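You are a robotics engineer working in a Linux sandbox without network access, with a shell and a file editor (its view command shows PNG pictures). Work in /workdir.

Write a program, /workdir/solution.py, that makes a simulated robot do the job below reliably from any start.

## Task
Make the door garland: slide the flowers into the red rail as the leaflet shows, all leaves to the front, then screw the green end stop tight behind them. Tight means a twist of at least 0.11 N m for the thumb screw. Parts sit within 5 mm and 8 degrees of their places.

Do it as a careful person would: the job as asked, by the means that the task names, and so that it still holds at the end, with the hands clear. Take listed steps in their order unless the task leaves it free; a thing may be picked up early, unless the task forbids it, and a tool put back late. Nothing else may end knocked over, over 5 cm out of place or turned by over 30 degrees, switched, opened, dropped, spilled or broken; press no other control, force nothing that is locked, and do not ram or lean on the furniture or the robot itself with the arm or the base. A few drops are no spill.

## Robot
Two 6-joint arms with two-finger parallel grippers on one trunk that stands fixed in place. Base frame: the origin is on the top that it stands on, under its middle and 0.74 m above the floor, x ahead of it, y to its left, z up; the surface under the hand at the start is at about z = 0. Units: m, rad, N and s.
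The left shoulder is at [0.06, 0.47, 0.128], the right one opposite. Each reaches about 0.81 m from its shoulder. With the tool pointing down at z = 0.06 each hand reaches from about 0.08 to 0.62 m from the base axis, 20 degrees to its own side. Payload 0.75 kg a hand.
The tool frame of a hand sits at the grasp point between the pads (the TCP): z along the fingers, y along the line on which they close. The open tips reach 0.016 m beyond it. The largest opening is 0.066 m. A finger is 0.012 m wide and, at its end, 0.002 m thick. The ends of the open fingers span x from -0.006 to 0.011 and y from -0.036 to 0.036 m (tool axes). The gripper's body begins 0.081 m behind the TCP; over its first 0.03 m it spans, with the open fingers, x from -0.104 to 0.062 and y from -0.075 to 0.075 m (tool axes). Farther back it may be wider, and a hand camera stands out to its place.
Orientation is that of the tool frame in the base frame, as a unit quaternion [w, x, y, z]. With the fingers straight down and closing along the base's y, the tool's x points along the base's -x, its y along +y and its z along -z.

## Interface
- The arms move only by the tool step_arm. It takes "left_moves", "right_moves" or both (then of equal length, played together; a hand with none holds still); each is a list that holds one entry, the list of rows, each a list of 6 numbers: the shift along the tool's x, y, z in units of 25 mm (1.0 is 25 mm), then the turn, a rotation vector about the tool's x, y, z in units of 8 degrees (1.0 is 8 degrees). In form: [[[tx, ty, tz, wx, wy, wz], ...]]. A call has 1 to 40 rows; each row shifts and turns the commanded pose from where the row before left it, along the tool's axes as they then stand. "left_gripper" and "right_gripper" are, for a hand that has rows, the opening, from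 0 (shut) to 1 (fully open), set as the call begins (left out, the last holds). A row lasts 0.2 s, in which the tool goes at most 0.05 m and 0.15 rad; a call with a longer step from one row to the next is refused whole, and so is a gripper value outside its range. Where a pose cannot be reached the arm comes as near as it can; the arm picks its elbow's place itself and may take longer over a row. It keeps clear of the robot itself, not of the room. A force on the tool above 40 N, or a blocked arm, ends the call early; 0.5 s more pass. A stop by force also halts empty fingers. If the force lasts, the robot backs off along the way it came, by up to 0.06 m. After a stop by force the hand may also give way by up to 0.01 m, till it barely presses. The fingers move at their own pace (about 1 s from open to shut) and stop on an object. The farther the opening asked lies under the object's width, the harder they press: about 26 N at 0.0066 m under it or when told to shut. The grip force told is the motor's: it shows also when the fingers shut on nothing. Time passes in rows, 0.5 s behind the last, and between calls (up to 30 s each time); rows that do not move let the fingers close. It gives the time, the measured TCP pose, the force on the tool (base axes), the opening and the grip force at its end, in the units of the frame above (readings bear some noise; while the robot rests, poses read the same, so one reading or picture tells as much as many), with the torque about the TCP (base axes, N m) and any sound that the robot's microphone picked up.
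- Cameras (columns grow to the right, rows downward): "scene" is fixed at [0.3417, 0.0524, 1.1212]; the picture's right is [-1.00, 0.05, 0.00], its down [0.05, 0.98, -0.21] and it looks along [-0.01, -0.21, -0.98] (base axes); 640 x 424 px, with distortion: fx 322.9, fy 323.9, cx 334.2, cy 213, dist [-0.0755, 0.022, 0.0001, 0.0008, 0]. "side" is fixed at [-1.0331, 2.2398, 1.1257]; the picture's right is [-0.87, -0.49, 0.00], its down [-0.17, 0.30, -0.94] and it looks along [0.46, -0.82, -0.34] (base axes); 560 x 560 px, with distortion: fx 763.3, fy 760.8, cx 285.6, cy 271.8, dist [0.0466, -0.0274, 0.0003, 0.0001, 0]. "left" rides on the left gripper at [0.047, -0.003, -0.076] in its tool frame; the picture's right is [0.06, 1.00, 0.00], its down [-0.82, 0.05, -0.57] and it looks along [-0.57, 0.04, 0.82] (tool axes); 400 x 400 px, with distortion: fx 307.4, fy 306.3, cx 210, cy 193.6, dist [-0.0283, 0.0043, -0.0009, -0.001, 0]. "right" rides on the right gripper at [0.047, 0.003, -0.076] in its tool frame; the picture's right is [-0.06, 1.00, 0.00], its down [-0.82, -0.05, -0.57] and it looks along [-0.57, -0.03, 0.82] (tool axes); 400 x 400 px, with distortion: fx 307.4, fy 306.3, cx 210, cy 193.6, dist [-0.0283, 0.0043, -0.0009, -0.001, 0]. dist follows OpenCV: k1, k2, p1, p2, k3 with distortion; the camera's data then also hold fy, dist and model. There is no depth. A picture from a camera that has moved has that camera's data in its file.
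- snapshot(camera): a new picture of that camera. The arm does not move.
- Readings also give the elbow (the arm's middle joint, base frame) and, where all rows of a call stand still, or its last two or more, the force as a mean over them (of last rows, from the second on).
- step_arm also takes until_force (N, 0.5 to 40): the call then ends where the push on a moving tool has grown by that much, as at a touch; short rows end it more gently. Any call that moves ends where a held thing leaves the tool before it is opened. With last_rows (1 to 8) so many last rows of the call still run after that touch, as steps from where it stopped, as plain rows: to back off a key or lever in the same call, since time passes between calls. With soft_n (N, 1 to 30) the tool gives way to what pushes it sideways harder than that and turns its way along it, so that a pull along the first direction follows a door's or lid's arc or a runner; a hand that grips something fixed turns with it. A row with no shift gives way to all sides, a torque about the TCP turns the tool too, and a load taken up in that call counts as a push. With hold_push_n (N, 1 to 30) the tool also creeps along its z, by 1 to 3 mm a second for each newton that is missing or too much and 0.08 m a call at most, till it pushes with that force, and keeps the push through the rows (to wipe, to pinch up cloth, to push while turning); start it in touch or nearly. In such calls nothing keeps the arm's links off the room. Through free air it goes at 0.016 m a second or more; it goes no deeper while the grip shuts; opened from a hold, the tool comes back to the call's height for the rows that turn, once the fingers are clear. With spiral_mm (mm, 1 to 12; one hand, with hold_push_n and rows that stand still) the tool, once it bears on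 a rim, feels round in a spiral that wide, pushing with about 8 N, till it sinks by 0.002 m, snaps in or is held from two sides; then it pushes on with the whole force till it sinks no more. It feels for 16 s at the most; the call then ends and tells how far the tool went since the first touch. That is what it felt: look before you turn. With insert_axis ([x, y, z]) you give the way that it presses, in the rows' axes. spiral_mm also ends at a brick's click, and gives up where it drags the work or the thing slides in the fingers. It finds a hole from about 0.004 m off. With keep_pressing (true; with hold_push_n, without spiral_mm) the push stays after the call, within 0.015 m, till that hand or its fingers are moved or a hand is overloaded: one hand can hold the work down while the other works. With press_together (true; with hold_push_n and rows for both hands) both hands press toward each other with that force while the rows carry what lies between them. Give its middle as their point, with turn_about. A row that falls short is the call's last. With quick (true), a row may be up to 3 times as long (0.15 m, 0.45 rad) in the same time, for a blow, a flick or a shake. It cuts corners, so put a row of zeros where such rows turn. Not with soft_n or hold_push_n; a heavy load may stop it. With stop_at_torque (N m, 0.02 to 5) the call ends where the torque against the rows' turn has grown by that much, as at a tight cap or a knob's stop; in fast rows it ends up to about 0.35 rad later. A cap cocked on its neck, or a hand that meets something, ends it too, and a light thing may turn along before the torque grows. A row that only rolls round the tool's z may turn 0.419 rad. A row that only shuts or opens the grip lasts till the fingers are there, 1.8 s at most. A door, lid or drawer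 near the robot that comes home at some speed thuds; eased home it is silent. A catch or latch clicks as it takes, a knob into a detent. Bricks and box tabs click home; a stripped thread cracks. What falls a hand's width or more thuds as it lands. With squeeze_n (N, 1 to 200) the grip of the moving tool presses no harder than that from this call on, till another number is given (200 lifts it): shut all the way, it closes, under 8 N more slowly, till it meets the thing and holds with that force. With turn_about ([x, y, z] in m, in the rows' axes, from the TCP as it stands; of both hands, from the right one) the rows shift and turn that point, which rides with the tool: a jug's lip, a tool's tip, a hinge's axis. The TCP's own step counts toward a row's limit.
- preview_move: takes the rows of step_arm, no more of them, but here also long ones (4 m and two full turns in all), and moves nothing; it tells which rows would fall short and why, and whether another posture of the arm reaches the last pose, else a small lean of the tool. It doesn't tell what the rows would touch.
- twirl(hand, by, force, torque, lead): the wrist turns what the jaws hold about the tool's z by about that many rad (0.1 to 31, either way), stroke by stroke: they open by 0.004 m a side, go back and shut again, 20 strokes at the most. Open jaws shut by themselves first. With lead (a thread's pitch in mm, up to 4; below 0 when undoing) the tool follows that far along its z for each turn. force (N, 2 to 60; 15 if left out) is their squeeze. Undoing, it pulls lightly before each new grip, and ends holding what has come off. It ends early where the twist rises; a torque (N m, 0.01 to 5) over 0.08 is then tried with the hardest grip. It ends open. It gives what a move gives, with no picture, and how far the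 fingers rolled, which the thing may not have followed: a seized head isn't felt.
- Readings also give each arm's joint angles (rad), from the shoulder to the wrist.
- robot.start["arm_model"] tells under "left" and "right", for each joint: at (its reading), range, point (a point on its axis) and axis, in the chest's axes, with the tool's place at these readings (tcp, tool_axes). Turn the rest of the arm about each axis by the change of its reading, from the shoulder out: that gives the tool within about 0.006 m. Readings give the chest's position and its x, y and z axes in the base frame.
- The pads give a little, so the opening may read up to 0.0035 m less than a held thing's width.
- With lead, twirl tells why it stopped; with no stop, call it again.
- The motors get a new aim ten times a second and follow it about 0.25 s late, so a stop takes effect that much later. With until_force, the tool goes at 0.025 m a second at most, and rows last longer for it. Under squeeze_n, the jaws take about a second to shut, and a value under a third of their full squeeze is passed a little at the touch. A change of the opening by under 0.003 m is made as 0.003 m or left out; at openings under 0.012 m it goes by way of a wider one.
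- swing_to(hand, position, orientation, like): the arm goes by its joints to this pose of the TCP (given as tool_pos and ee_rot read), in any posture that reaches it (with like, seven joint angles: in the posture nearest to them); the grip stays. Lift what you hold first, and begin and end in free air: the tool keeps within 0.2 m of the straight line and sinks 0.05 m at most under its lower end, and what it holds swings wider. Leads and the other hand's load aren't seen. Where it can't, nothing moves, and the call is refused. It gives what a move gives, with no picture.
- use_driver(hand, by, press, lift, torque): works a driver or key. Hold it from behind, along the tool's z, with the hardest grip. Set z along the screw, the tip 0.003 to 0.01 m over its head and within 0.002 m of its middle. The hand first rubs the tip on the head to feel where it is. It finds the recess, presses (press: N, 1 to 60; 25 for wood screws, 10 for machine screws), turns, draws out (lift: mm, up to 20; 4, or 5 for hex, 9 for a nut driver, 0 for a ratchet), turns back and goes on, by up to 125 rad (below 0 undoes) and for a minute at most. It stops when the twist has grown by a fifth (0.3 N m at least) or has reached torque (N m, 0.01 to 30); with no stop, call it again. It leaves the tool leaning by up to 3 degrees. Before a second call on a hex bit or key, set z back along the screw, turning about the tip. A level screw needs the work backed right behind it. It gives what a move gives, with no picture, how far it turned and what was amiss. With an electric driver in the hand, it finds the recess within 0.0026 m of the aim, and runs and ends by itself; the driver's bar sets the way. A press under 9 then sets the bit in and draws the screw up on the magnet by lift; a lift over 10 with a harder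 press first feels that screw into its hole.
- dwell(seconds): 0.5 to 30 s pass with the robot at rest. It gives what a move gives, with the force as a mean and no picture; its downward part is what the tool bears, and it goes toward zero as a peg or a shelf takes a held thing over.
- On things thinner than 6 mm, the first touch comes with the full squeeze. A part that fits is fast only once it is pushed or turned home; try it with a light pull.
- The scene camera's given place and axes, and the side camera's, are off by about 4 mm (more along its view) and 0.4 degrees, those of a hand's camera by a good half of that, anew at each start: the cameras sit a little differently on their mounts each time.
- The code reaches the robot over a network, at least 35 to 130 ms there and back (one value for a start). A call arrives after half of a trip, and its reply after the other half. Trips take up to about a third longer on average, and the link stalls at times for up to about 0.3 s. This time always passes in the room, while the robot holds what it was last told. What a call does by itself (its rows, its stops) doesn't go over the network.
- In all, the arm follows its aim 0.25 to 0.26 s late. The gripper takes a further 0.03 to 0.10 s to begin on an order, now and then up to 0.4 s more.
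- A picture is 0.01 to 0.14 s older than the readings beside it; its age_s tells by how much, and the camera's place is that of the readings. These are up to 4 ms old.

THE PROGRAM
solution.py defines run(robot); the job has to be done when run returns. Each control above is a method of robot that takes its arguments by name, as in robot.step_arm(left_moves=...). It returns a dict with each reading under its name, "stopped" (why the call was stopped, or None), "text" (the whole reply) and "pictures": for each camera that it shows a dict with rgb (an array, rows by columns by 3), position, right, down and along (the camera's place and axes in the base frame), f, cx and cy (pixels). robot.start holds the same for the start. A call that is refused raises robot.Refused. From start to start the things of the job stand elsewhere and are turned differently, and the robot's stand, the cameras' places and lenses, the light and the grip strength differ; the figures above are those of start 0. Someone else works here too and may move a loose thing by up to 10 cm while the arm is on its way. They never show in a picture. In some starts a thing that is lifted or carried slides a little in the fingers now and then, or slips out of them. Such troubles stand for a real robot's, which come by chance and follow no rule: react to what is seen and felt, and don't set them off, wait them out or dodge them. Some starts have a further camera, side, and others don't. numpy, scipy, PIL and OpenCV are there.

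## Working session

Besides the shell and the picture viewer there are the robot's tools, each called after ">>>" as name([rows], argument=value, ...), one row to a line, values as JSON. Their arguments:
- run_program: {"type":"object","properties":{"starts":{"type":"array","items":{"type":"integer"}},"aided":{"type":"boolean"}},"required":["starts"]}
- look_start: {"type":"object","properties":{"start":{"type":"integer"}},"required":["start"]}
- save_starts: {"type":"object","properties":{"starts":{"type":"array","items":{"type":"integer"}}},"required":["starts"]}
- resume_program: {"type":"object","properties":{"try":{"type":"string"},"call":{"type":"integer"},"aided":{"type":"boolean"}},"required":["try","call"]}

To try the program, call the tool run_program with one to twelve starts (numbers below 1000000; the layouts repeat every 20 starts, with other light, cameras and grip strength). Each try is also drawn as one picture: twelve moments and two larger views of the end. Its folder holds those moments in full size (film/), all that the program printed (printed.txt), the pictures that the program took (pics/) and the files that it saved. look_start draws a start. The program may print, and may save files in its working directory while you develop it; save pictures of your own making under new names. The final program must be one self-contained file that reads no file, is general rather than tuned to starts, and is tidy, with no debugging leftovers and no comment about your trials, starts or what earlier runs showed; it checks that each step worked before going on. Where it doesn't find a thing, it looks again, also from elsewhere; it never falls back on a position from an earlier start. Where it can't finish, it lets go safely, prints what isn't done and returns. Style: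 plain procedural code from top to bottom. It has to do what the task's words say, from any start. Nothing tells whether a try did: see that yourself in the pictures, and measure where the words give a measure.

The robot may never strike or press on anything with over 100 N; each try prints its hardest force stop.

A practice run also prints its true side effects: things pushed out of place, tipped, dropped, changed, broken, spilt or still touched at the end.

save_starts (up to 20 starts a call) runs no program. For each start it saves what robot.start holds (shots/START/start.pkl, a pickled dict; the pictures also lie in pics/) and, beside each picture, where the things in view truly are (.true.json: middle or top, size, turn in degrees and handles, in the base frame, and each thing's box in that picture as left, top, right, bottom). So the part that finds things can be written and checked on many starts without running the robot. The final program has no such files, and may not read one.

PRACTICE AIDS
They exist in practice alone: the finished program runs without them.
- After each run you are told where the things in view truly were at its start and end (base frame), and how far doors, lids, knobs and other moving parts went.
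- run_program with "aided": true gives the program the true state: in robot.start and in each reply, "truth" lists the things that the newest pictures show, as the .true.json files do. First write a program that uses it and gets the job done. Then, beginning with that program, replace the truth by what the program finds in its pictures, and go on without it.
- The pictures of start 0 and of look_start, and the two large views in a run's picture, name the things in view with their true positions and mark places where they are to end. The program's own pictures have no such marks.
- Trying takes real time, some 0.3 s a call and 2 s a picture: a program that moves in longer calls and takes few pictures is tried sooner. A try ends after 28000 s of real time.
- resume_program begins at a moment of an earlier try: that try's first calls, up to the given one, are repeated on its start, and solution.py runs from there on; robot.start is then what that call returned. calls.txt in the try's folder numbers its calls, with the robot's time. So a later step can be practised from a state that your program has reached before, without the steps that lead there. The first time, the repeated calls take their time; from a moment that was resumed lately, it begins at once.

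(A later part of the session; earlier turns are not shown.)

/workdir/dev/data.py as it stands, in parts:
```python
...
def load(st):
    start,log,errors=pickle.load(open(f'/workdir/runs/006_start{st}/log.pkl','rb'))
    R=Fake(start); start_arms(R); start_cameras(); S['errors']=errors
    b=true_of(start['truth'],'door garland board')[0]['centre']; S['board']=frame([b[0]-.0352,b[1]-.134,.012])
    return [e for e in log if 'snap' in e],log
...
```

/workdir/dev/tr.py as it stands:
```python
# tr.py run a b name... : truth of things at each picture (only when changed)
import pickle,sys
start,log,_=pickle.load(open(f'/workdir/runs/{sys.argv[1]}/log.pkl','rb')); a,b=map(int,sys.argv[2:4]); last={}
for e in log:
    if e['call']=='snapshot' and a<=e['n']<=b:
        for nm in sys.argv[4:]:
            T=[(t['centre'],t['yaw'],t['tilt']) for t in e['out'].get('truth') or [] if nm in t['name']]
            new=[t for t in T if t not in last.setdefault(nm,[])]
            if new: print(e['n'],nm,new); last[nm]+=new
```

>>> run_program(starts=[28,39,26], aided=true)

```text
start 28: the program ran to its end; ended at 1355 s after 820 calls; force stops 0; side effects: none; picture: runs/013_start28/film.png
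truly, at the start (base frame, m): marigold slider middle [0.185, -0.198, 0.017], turned 178.0 degrees; jasmine slider middle [0.432, 0.265, 0.028], turned -32.0 degrees; marigold slider middle [0.422, 0.042, 0.029], turned -90.0 degrees; jasmine slider middle [0.255, -0.203, 0.028], turned -1.0 degrees; rose slider middle [0.422, 0.182, 0.029], turned -90.0 degrees; jasmine slider middle [0.235, -0.103, 0.028], turned -178.0 degrees; marigold slider middle [0.391, -0.307, 0.029], turned 165.0 degrees; jasmine slider middle [0.545, 0.273, 0.016], turned 151.0 degrees; marigold slider middle [0.445, -0.155, 0.029], turned 168.0 degrees; end stop middle [0.263, -0.298, 0.02], turned -82.0 degrees; thumb screw middle [0.333, -0.308, 0.04], turned 90.0 degrees; garland rail middle [0.324, 0.012, 0.019], turned -90.0 degrees; door garland board middle [0.353, -0.028, 0.017], turned -90.0 degrees; door garland leaflet middle [0.623, 0.0, 0.133], turned -90.0 degrees
truly, at the end (base frame, m): marigold slider middle [0.285, 0.182, 0.035], turned -90.0 degrees; jasmine slider middle [0.318, -0.006, 0.034], turned -90.0 degrees; marigold slider middle [0.285, -0.044, 0.035], turned -90.0 degrees; jasmine slider middle [0.317, 0.145, 0.034], turned -90.0 degrees; rose slider middle [0.285, 0.032, 0.035], turned -90.0 degrees; jasmine slider middle [0.317, 0.069, 0.034], turned 90.0 degrees; marigold slider middle [0.285, 0.107, 0.035], turned -90.0 degrees; jasmine slider middle [0.318, -0.081, 0.034], turned 90.0 degrees; marigold slider middle [0.285, -0.119, 0.035], turned -90.0 degrees; end stop middle [0.318, -0.163, 0.025], turned -91.0 degrees; thumb screw middle [0.318, -0.162, 0.039], turned 91.0 degrees; silk kerchief middle [0.362, 0.459, 0.026], its own corners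 [[0.254, 0.44, 0.064], [0.275, 0.555, 0.0], [0.502, 0.421, 0.001], [0.413, 0.335, 0.036]], 27% lying open; garland rail middle [0.324, 0.012, 0.019], turned -90.0 degrees; red tape gun middle [0.361, 0.663, 0.029], turned 2.0 degrees; door garland board middle [0.353, -0.028, 0.017], turned -90.0 degrees
Setback: a thing is no longer where it was
Setback: a flower did not slide along the rail

start 39: the program ran to its end; ended at 1303 s after 734 calls; force stops 0; side effects: none; picture: runs/013_start39/film.png
truly, at the start (base frame, m): marigold slider middle [0.52, -0.326, 0.017], turned 6.0 degrees; jasmine slider middle [0.524, 0.229, 0.016], turned -37.0 degrees; marigold slider middle [0.395, 0.03, 0.029], turned 171.0 degrees; jasmine slider middle [0.409, -0.178, 0.028], turned 139.0 degrees; rose slider middle [0.378, 0.278, 0.029], turned -83.0 degrees; jasmine slider middle [0.376, -0.257, 0.028], turned 92.0 degrees; marigold slider middle [0.174, -0.125, 0.01], turned -16.0 degrees; jasmine slider middle [0.502, 0.291, 0.016], turned 131.0 degrees; marigold slider middle [0.425, -0.061, 0.029], turned -93.0 degrees; end stop middle [0.263, -0.298, 0.02], turned -82.0 degrees; thumb screw middle [0.333, -0.308, 0.04], turned 90.0 degrees; garland rail middle [0.324, 0.012, 0.019], turned -90.0 degrees; door garland board middle [0.353, -0.028, 0.017], turned -90.0 degrees; door garland leaflet middle [0.609, -0.022, 0.133], turned -89.0 degrees
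truly, at the end (base frame, m): marigold slider middle [0.286, -0.117, 0.035], turned -89.0 degrees; jasmine slider middle [0.319, -0.004, 0.034], turned -90.0 degrees; marigold slider middle [0.285, 0.109, 0.035], turned -90.0 degrees; jasmine slider middle [0.318, 0.072, 0.034], turned 90.0 degrees; rose slider middle [0.285, 0.034, 0.035], turned -90.0 degrees; jasmine slider middle [0.318, 0.147, 0.034], turned 90.0 degrees; marigold slider middle [0.286, -0.041, 0.035], turned -90.0 degrees; jasmine slider middle [0.319, -0.079, 0.034], turned 90.0 degrees; marigold slider middle [0.286, 0.184, 0.035], turned -90.0 degrees; end stop middle [0.319, -0.159, 0.025], turned -90.0 degrees; thumb screw middle [0.319, -0.16, 0.039], turned 90.0 degrees; silk kerchief middle [0.362, 0.459, 0.026], its own corners [[0.254, 0.44, 0.064], [0.275, 0.555, 0.0], [0.502, 0.421, 0.001], [0.413, 0.335, 0.036]], 27% lying open; garland rail middle [0.325, 0.014, 0.019], turned -90.0 degrees; red tape gun middle [0.361, 0.663, 0.029], turned 2.0 degrees; door garland board middle [0.354, -0.026, 0.017], turned -90.0 degrees
Setback: a thing is no longer where it was

start 26: the program ran to its end; ended at 1306 s after 782 calls; force stops 0; side effects: none; picture: runs/013_start26/film.png
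truly, at the start (base frame, m): marigold slider middle [0.35, -0.395, 0.017], turned -114.0 degrees; jasmine slider middle [0.426, 0.297, 0.028], turned 86.0 degrees; marigold slider middle [0.42, 0.096, 0.029], turned 116.0 degrees; jasmine slider middle [0.416, -0.304, 0.028], turned 28.0 degrees; rose slider middle [0.434, 0.191, 0.029], turned -56.0 degrees; jasmine slider middle [0.342, -0.247, 0.028], turned 170.0 degrees; marigold slider middle [0.208, -0.166, 0.019], turned 19.0 degrees; jasmine slider middle [0.547, 0.261, 0.016], turned -23.0 degrees; marigold slider middle [0.428, -0.212, 0.029], turned 1.0 degrees; end stop middle [0.248, -0.317, 0.02], turned 157.0 degrees; thumb screw middle [0.339, -0.33, 0.025], turned -9.0 degrees; garland rail middle [0.324, 0.012, 0.019], turned -90.0 degrees; door garland board middle [0.353, -0.028, 0.017], turned -90.0 degrees; door garland leaflet middle [0.619, -0.046, 0.133], turned -91.0 degrees
truly, at the end (base frame, m): marigold slider middle [0.285, 0.182, 0.035], turned -90.0 degrees; jasmine slider middle [0.318, -0.006, 0.034], turned 91.0 degrees; marigold slider middle [0.286, -0.044, 0.035], turned -88.0 degrees; jasmine slider middle [0.318, 0.07, 0.034], turned 91.0 degrees; rose slider middle [0.285, 0.031, 0.035], turned -89.0 degrees; jasmine slider middle [0.318, 0.145, 0.034], turned 91.0 degrees; marigold slider middle [0.285, 0.107, 0.035], turned -89.0 degrees; jasmine slider middle [0.319, -0.081, 0.034], turned 92.0 degrees; marigold slider middle [0.286, -0.12, 0.035], turned -88.0 degrees; end stop middle [0.319, -0.162, 0.025], turned 91.0 degrees; thumb screw middle [0.319, -0.162, 0.039], turned 85.0 degrees; silk kerchief middle [0.362, 0.459, 0.026], its own corners [[0.254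, 0.44, 0.064], [0.275, 0.555, 0.0], [0.502, 0.421, 0.001], [0.413, 0.335, 0.036]], 27% lying open; red tape gun middle [0.361, 0.663, 0.029], turned 2.0 degrees; garland rail middle [0.325, 0.013, 0.019], turned -90.0 degrees; door garland board middle [0.353, -0.027, 0.017], turned -90.0 degrees
Setback: a flower did not slide along the rail
Setback: the left hand has no way to its place
```

```bash
cd /workdir
mkdir -p bak; cp -r src bak/013; du -sh runs/013*; df -h /workdir | tail -1
cat > dev/sm.py <<'E'
# one-screen summary of logs
import pickle,sys,numpy as np,glob,os
for d in sorted(sum((glob.glob(f'/workdir/runs/{a}*') for a in sys.argv[1:] if a[0]!='-'),[])):
    if not os.path.exists(d+'/log.pkl'): continue
    start,log,_=pickle.load(open(d+'/log.pkl','rb')); n=0; out=[]; N={}
    for e in log:
        n=e.get('n',n)
        if e['call']!='note':
            if 'sound' in e['out'].get('text','') : out.append(f"{n}:SOUND({[l for l in e['out']['text'].split(chr(10)) if 'sound' in l][0][-30:]})")
            continue
        t=e['tag']
        if t=='take': out.append(f"{n}:{e['hand'][0]}{'.. GW   OYSR'[0:0]}{ {2:'G',3:'W',6:'O',7:'Y',8:'S',9:'R'}[e['kind']]}"+(f"t{e['tilt']}" if e['tilt']>3 else '')+(f"b{e['b']}" if e['b'] else '')+('' if e.get('direct',abs(e['to'][2]-.018)<.001) else '>'))
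        elif t=='SETBACK': out.append(f"{n}:!!{e['why'][:45]}")
        elif t=='load' and (e['q']<.65 or abs(e['change'][:3]).max()>3 or abs(e['change'][3:]).max()>8): out.append(f"{n}:load{e['q']:.2f}{np.round(e['change']).astype(int).tolist()}".replace(' ',''))
        elif t=='inrail' and e['q']>0.2 and (e['q']<.65 or e['found']<.5 or e['gain']<400): out.append(f"{n}:rail q{e['q']:.2f} f{e['found']:.2f} g{e['gain']:.0f}")
        elif t=='board' and e['far']>.002: out.append(f"{n}:board{e['far']*1000:.1f}")
        elif t=='touch': out.append(f"{n}:touch{np.round(e['off']*1000,1).tolist()}".replace(' ',''))
        elif t not in('load','inrail','board','settle') : out.append(f"{n}:{t}"+''.join(f" {k}={np.round(v,3).tolist() if not isinstance(v,str) else v}" for k,v in e.items() if k not in('call','tag')))
    print(os.path.basename(d),n,' '.join(out))
E
python dev/sm.py 013
```

```text
126M	runs/013_start26
132M	runs/013_start28
120M	runs/013_start39
/dev/vda        252G  3.6G   78G   5% /
013_start26 782 31:rO 81:rW 126:rail q0.58 f0.68 g271 128:rail q0.65 f0.57 g289 160:rY 207:rW 250:rail q0.76 f0.61 g397 251:lR> 278:rR 327:lW> 353:rW 401:rYb25 446:lWb5> 459:!!the left hand has no way to its place 497:rW 551:rO 592:rG 622:rSt89b-90> 646:board2.3 646:rSt90b-50 670:touch[-0.8,-1.8,-4.4] 678:board2.3
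013_start28 820 31:rW> 53:rW> 75:rO 127:rW 129:!!a thing is no longer where it was 160:rW 197:rail q0.59 f0.79 g272 199:rail q0.67 f0.71 g298 231:rY 278:rW 330:rail q0.71 f0.75 g342 331:lR> 353:rR 401:lW> 427:rW 471:rail q0.75 f0.44 g371 472:rYb25 514:lWb15> 538:rW 580:rO 615:rG 636:rG 665:rGb5 690:rSb-30 716:touch[2.0,2.5,0.1] 722:touch[-0.3,-1.1,-3.6]
013_start39 734 31:rO 79:rW 130:rail q0.53 f0.61 g242 132:rail q0.66 f0.52 g310 133:rY 179:rW 219:rail q0.68 f0.53 g343 220:lR> 241:board2.7 241:rRb-5 265:board2.1 286:lWb25> 307:board2.0 307:rW 311:!!a thing is no longer where it was 342:board2.1 342:rW 388:rail q0.74 f0.46 g389 389:rYt163b110> 398:rYt163b-125> 426:rYt16b5 470:lW> 495:board2.0 495:rW 542:rOb20 578:rG 606:rSb-30 628:touch[-1.5,-0.5,-4.2]
```

View /workdir/runs/013_start26/film.png

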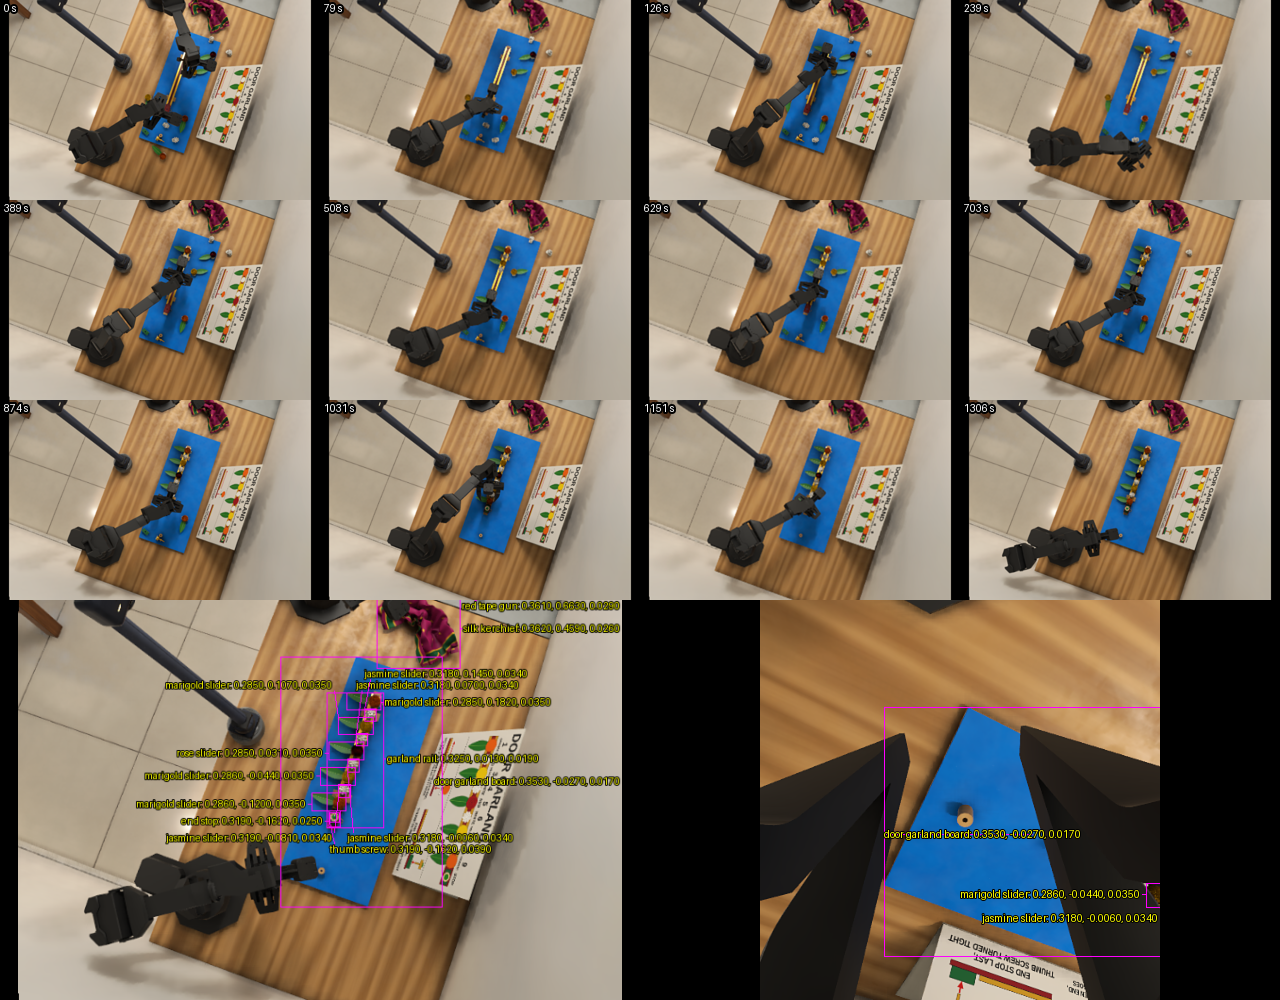

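```bash
cd /workdir; python dev/lv.py 013_start28 text 624 728 | grep -v "board\|snap scene" | cut -c1-110; python dev/tr.py 013_start28 615 730 stop screw
```

```text
624 snap right
   # load {'q': 0.9556, 'change': [-0.2, -0.1, 0.4, 0.4, 0.1, 0.1]}
625 step r 3 [0.3157, -0.1544, 0.0579] 0.0196 19.8 [1.1, 0.7, 6.4]  
626 step r 2 [0.3169, -0.1532, 0.0527] 0.0196 19.6 [2.4, 3.1, 5.1]  
   # settle {'calls': 1, 'miss': [-0.7, 0.2, 1.6, -0.2, 0.2, 0.1]}
627 snap right
   # load {'q': 0.8505, 'change': [0.1, 0.0, -0.2, 0.3, 0.2, 0.2]}
628 step r 2 [0.3158, -0.1531, 0.0505] 0.0196 19.4 [-8.5, -9.0, -0.7]  
629 step r 2 [0.318, -0.1538, 0.0488] 0.0196 19.3 [-6.4, -8.6, 2.0]  
630 step r 2 [0.3167, -0.153, 0.0482] 0.0196 19.4 [-6.3, -7.0, 1.3]  
   # settle {'calls': 2, 'miss': [0.2, 0.1, 0.4, -0.1, -0.3, -0.0]}
631 step r 2 [0.3156, -0.1545, 0.0432] 0.0196 19.3 [4.2, 2.4, 8.0]  
632 step r 4 gripper=0.603 [0.3154, -0.1544, 0.0433] 0.0396 0.1 [-2.0, -2.0, -1.0]  
633 step r 4 [0.3158, -0.1539, 0.0669] 0.0396 0.0 [-1.4, 0.8, -8.8]  
634 step r 3 gripper=1.0 [0.3154, -0.1546, 0.0881] 0.0656 0.0 [-1.1, -0.5, -9.2]  
635 snap right
   # take {'hand': 'right', 'kind': 2, 'at': [0.319, -0.157, 0.018], 'tilt': 0, 'b': 0, 'w': 0.0198, 'to': [0.
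637 step r 34 gripper=1.0 [0.3158, -0.1621, 0.0892] 0.0656 0.1 [2.1, 1.7, 6.5]  
638 snap right
639 step r 3 gripper=0.603 [0.3133, -0.1589, 0.0598] 0.0396 0.1 [2.3, 2.5, 5.1]  
640 step r 2 [0.3151, -0.1612, 0.0574] 0.0396 0.1 [1.4, -0.6, 5.3]  
   # settle {'calls': 1, 'miss': [0.1, 0.5, -1.9, 0.4, 0.2, 0.3]}
641 step r 3 [0.3153, -0.1621, 0.0469] 0.0396 0.0 [1.2, 2.6, 5.2]  
642 step r 2 [0.3154, -0.1615, 0.0425] 0.0396 0.1 [2.2, 1.8, 5.4]  
643 step r 2 [0.3151, -0.1613, 0.042] 0.0396 0.0 [-1.0, 1.0, 4.9]  
644 step r 2 [0.3147, -0.1614, 0.0404] 0.0396 0.1 [-4.1, -3.5, 2.1]  
645 step r 2 [0.3149, -0.161, 0.0432] 0.0396 0.0 [7.3, 10.0, -4.3]  
   # settle {'calls': 4, 'miss': [0.4, 0.2, 0.2, -0.4, 0.0, -0.1]}
646 step r 8 gripper=0.0 ueeze_n=20 [0.3149, -0.161, 0.0432] 0.0196 19.6 [8.0, 9.6, -0.1]  
647 step r 3 [0.3164, -0.161, 0.0632] 0.0196 19.0 [-0.2, 0.5, -8.6]  
648 step r 6 [0.3161, -0.1589, 0.0685] 0.0196 19.2 [0.7, 1.2, 6.6]  
649 snap right
   # load {'q': 0.9714, 'change': [-0.2, -0.2, 0.4, 0.0, 0.8, 0.5]}
650 step r 3 [0.3164, -0.1591, 0.0569] 0.0196 19.6 [0.5, -0.6, 4.7]  
651 step r 2 [0.315, -0.1578, 0.0544] 0.0196 20.0 [2.5, 1.1, 6.5]  
652 step r 2 [0.3148, -0.1577, 0.0537] 0.0196 19.7 [0.3, 0.9, 5.6]  
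653 step r 2 [0.3156, -0.1587, 0.0533] 0.0196 19.2 [-1.1, -1.3, 5.1]  
   # settle {'calls': 3, 'miss': [0.3, 0.8, 1.4, 0.2, -0.0, -0.1]}
654 snap right
   # load {'q': 0.8349, 'change': [0.2, -0.1, -0.4, 0.3, 0.4, 0.2]}
655 step r 2 [0.3162, -0.1573, 0.0497] 0.0196 19.1 [2.4, 0.9, 5.5]  
656 step r 2 [0.3151, -0.1574, 0.0477] 0.0196 19.1 [2.4, 2.8, 5.5]  
657 step r 2 [0.3154, -0.1585, 0.0462] 0.0196 19.1 [-4.2, -6.6, 1.5]  
658 step r 2 [0.3151, -0.1588, 0.0468] 0.0196 19.3 [8.0, 8.9, -4.2]  
659 step r 2 [0.3151, -0.1582, 0.0504] 0.0196 19.4 [3.1, 4.5, -7.7]  
   # settle {'calls': 4, 'miss': [0.6, 0.4, -1.6, 0.3, 0.3, 0.1]}
660 step r 3 [0.3155, -0.1548, 0.0472] 0.0196 19.7 [1.7, 2.0, 5.8]  
661 step r 4 gripper=0.603 [0.3151, -0.1545, 0.0473] 0.0396 0.0 [1.0, 2.0, 0.7]  
662 step r 4 [0.3146, -0.1518, 0.0742] 0.0396 0.1 [0.3, -0.4, -9.5]  
663 step r 3 gripper=1.0 [0.3133, -0.1531, 0.0925] 0.0656 0.0 [0.1, 1.7, -8.9]  
664 snap right
   # take {'hand': 'right', 'kind': 2, 'at': [0.319, -0.152, 0.018], 'tilt': 0, 'b': 5, 'w': 0.0198, 'to': [0.
666 step r 34 gripper=1.0 [0.3141, -0.1449, 0.0883] 0.0656 0.1 [1.4, 1.9, 5.6]  
667 snap right
668 step r 3 gripper=0.603 [0.3169, -0.1473, 0.0568] 0.0416 0.0 [0.8, 3.1, 6.1]  
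669 step r 2 [0.3147, -0.1467, 0.0555] 0.0388 0.0 [2.3, 3.3, 5.3]  
   # settle {'calls': 1, 'miss': [0.4, 0.0, -0.7, -0.1, -0.6, 0.0]}
670 step r 2 [0.3156, -0.148, 0.045] 0.0388 0.0 [1.3, 0.7, 6.3]  
671 step r 2 [0.3143, -0.1474, 0.0427] 0.0388 0.0 [2.5, 1.6, 5.6]  
   # settle {'calls': 1, 'miss': [0.5, 0.0, 0.1, 0.3, 0.1, -0.2]}
672 step r 8 gripper=0.0 ueeze_n=20 [0.3141, -0.1478, 0.0408] 0.0196 19.2 [3.5, 4.0, 6.2]  
673 step r 4 [0.3141, -0.1477, 0.0605] 0.0196 19.7 [-0.6, 0.3, -9.9]  
674 step r 6 [0.3145, -0.1519, 0.0675] 0.0196 19.4 [2.0, 2.4, 5.1]  
675 snap right
   # load {'q': 0.956, 'change': [-0.4, 0.1, -0.4, 0.2, 1.1, -0.2]}
676 step r 3 [0.314, -0.1508, 0.0541] 0.0196 19.4 [0.8, 2.2, 6.7]  
677 step r 2 [0.3144, -0.1525, 0.0518] 0.0196 19.7 [1.0, 3.1, 5.5]  
   # settle {'calls': 1, 'miss': [0.5, 0.4, -0.2, 0.2, 0.1, -0.1]}
678 snap right
   # load {'q': 0.8609, 'change': [0.1, -0.0, -0.1, 0.2, 0.0, 0.1]}
679 step r 2 [0.3156, -0.1536, 0.0452] 0.0196 19.8 [1.4, 3.3, 5.5]  
680 step r 2 [0.3146, -0.1533, 0.0434] 0.0196 18.9 [-4.3, -4.0, 1.6]  
681 step r 2 [0.3149, -0.1536, 0.0429] 0.0196 19.4 [-5.4, -6.9, 2.7]  
682 step r 2 [0.3149, -0.1536, 0.0429] 0.0196 19.4 [-5.8, -7.0, 3.3]  
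683 step r 2 [0.3157, -0.1518, 0.0429] 0.0196 19.4 [-0.8, 2.0, 4.3]  
   # settle {'calls': 4, 'miss': [-0.5, -0.4, 3.0, -0.6, -0.1, -0.0]}
684 step r 2 [0.315, -0.1521, 0.0411] 0.0196 19.9 [-7.5, -12.4, 0.4]  
685 step r 4 gripper=0.603 [0.3139, -0.1518, 0.04] 0.0396 0.0 [-4.4, -7.0, 3.2]  
686 step r 4 [0.3148, -0.1511, 0.065] 0.0396 0.0 [1.4, -0.5, -9.0]  
687 step r 3 gripper=1.0 [0.3164, -0.1483, 0.0865] 0.0656 0.0 [-0.2, -0.8, -8.9]  
688 snap right
   # take {'hand': 'right', 'kind': 8, 'at': [0.335, -0.301, 0.016], 'tilt': 0, 'b': -30, 'w': 0.0244, 'to': [
691 step r 40 gripper=1.0 [0.3427, -0.2774, 0.1037] 0.0656 0.0 [-9.6, -8.1, -1.7]  
692 step r 3 [0.3432, -0.2808, 0.1028] 0.0656 0.0 [-7.9, -5.3, -1.5]  
693 snap right
694 step r 3 gripper=0.673 [0.3356, -0.2945, 0.0783] 0.0448 0.0 [1.9, 3.0, 4.5]  
   # settle {'calls': 0, 'miss': [-0.1, -0.4, -2.4, 0.1, 0.2, -0.1]}
695 step r 3 [0.3335, -0.2981, 0.0705] 0.0448 0.1 [2.4, 1.8, 5.5]  
696 step r 2 [0.3319, -0.301, 0.0649] 0.0448 0.0 [2.7, 2.8, 5.3]  
697 step r 2 [0.3329, -0.3008, 0.0638] 0.0448 0.0 [3.7, 4.4, 4.8]  
698 step r 2 [0.3321, -0.3008, 0.0669] 0.0448 0.2 [10.9, 10.3, -4.7]  
699 step r 2 [0.332, -0.3008, 0.0671] 0.0448 0.1 [11.0, 8.9, -2.2]  
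700 step r 2 [0.333, -0.3002, 0.0662] 0.0448 0.2 [11.5, 10.5, -2.5]  
   # settle {'calls': 5, 'miss': [-0.6, -0.2, -0.4, -0.7, 0.7, -0.1]}
701 step r 8 gripper=0.0 ueeze_n=20 [0.333, -0.3001, 0.0659] 0.0244 19.0 [11.4, 10.6, -0.6]  
702 step r 4 [0.3325, -0.3003, 0.0858] 0.0244 19.2 [-0.4, -0.3, -8.6]  
703 step r 10 [0.3143, -0.1533, 0.1067] 0.0244 18.8 [1.8, 2.8, 5.6]  
704 snap right
   # load {'q': 0.8744, 'change': [0.0, -0.2, 0.5, -0.0, 1.6, 0.1]}
705 step r 3 [0.3164, -0.1525, 0.0962] 0.0244 19.7 [-9.4, -15.3, -1.7]  
   # settle {'calls': 0, 'miss': [-0.2, -0.1, -3.0, -0.2, 0.0, 0.2]}
706 snap right
   # load {'q': 0.87, 'change': [-0.3, 0.0, 1.0, 0.0, 0.8, -0.2]}
707 snap right
708 step r 3 [0.3179, -0.1522, 0.0888] 0.0244 18.9 [-10.2, -14.8, 0.1]  
709 step r 2 [0.3175, -0.1502, 0.0852] 0.0244 19.0 [-7.7, -10.9, -0.9]  
710 step r 2 [0.3167, -0.1522, 0.0863] 0.0244 19.2 [-4.9, -7.4, -0.4]  
711 step r 2 [0.3167, -0.1527, 0.0883] 0.0244 18.8 [0.3, -1.1, -8.9]  
712 step r 2 [0.3171, -0.1522, 0.0895] 0.0244 18.5 [8.2, 12.1, -2.4]  
713 step r 2 [0.3172, -0.1521, 0.0895] 0.0244 19.5 [2.0, 3.9, -7.0]  
714 step r 2 [0.3179, -0.1511, 0.0934] 0.0244 18.9 [3.8, 4.8, -5.1]  
   # settle {'calls': 6, 'miss': [-1.7, -1.6, -6.7, -0.2, 0.6, 0.2]}
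715 step r 4 [0.3177, -0.1506, 0.0844] 0.0244 18.6 [-1.6, -2.3, 7.0]  
716 snap right
   # touch {'depth': -0.0001, 'off': [0.002, 0.0025, 0.0001]}
717 step r 3 [0.318, -0.15, 0.1015] 0.0244 18.9 [1.9, 1.2, -7.4]  
718 snap right
   # load {'q': 0.8918, 'change': [-0.2, -0.1, 0.5, -0.3, -0.1, 0.1]}
719 step r 4 [0.3184, -0.1531, 0.0879] 0.0244 18.9 [0.2, 1.1, 4.3]  
720 step r 2 [0.3172, -0.1528, 0.0851] 0.0244 19.4 [0.9, 0.7, 4.8]  
   # settle {'calls': 1, 'miss': [-0.2, 0.2, 1.6, 0.0, -0.5, 0.4]}
721 step r 2 [0.3167, -0.1532, 0.0806] 0.0244 18.7 [2.0, 2.2, 4.6]  
722 snap right
   # touch {'depth': 0.0036, 'off': [-0.0003, -0.0011, -0.0036]}
723 step r 2 [0.3173, -0.1527, 0.0754] 0.0244 19.1 [2.3, 2.3, 6.6]  
724 step r 2 [0.3162, -0.1512, 0.075] 0.0244 19.0 [1.7, 1.6, 5.8]  
725 step r 2 [0.3167, -0.1513, 0.0741] 0.0244 18.8 [0.7, 0.6, 4.3]  
726 step r 2 [0.3178, -0.1523, 0.0745] 0.0244 19.0 [0.6, -1.2, 4.3]  
727 step r 2 [0.3172, -0.1512, 0.0742] 0.0244 18.9 [1.8, 2.3, 4.6]  
   # settle {'calls': 4, 'miss': [-0.3, -0.5, -0.5, -0.4, -0.2, 0.2]}
728 step r 2 [0.3173, -0.1509, 0.0707] 0.024 18.2 [0.8, 2.4, 5.2]  
615 stop [([0.263, -0.298, 0.02], -82.0, 0)]
615 screw [([0.333, -0.308, 0.04], 90.0, 0)]
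624 stop [([0.318, -0.161, 0.05], -90.0, 0)]
627 stop [([0.319, -0.162, 0.035], -90.0, 0)]
635 stop [([0.317, -0.164, 0.026], -90.0, 0)]
649 stop [([0.318, -0.162, 0.051], -90.0, 0)]
654 stop [([0.318, -0.162, 0.036], -89.0, 1)]
664 stop [([0.317, -0.158, 0.026], -90.0, 0)]
675 stop [([0.317, -0.162, 0.052], -90.0, 1)]
678 stop [([0.317, -0.163, 0.037], -91.0, 1)]
688 stop [([0.318, -0.162, 0.026], -90.0, 0)]
704 screw [([0.316, -0.161, 0.079], 104.0, 1)]
706 screw [([0.318, -0.161, 0.069], 104.0, 0)]
716 stop [([0.318, -0.162, 0.025], -90.0, 0)]
716 screw [([0.32, -0.159, 0.058], 104.0, 1)]
718 screw [([0.321, -0.158, 0.074], 104.0, 1)]
722 screw [([0.318, -0.163, 0.054], 104.0, 2)]
```

```bash
cd /workdir && wc -l src/*.py && ls . dev bak
```

```text
    9 src/00_head.py
  307 src/10_arm.py
   68 src/20_paint.py
  101 src/25_models.py
  243 src/30_fit.py
   85 src/40_look.py
   85 src/45_room.py
  247 src/50_find.py
  208 src/60_plan.py
  245 src/70_handle.py
  258 src/80_job.py
 1856 total
.:
bak
dev
pics
runs
shots
solution.py
src
start0
v

bak:
013

dev:
a1.py
a2.py
a3.py
a4.py
a5.py
a6.py
boot.py
cov.py
data.py
dump.py
ed.py
f1.py
f2.py
f3.py
f4.py
fake.py
g1.py
g2.py
g3.py
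g4.py
g5.py
g6.py
g7.py
geo.py
k1.py
k2.py
kin.py
l1.py
lab.py
lab2.py
lab3.py
labels.pkl
lv.py
m1.py
m2.py
m3.py
mont.py
p0.py
p1.py
p2.py
plot.py
rail_g.pkl
rail_obs.pkl
rec.py
replay.py
shape_g.pkl
shapes.py
sm.py
st.py
t_data.py
t_full.py
t_geo.py
t_phys.py
t_screw.py
table.txt
tr.py
v1.py
v2.py
worlds.pkl
```

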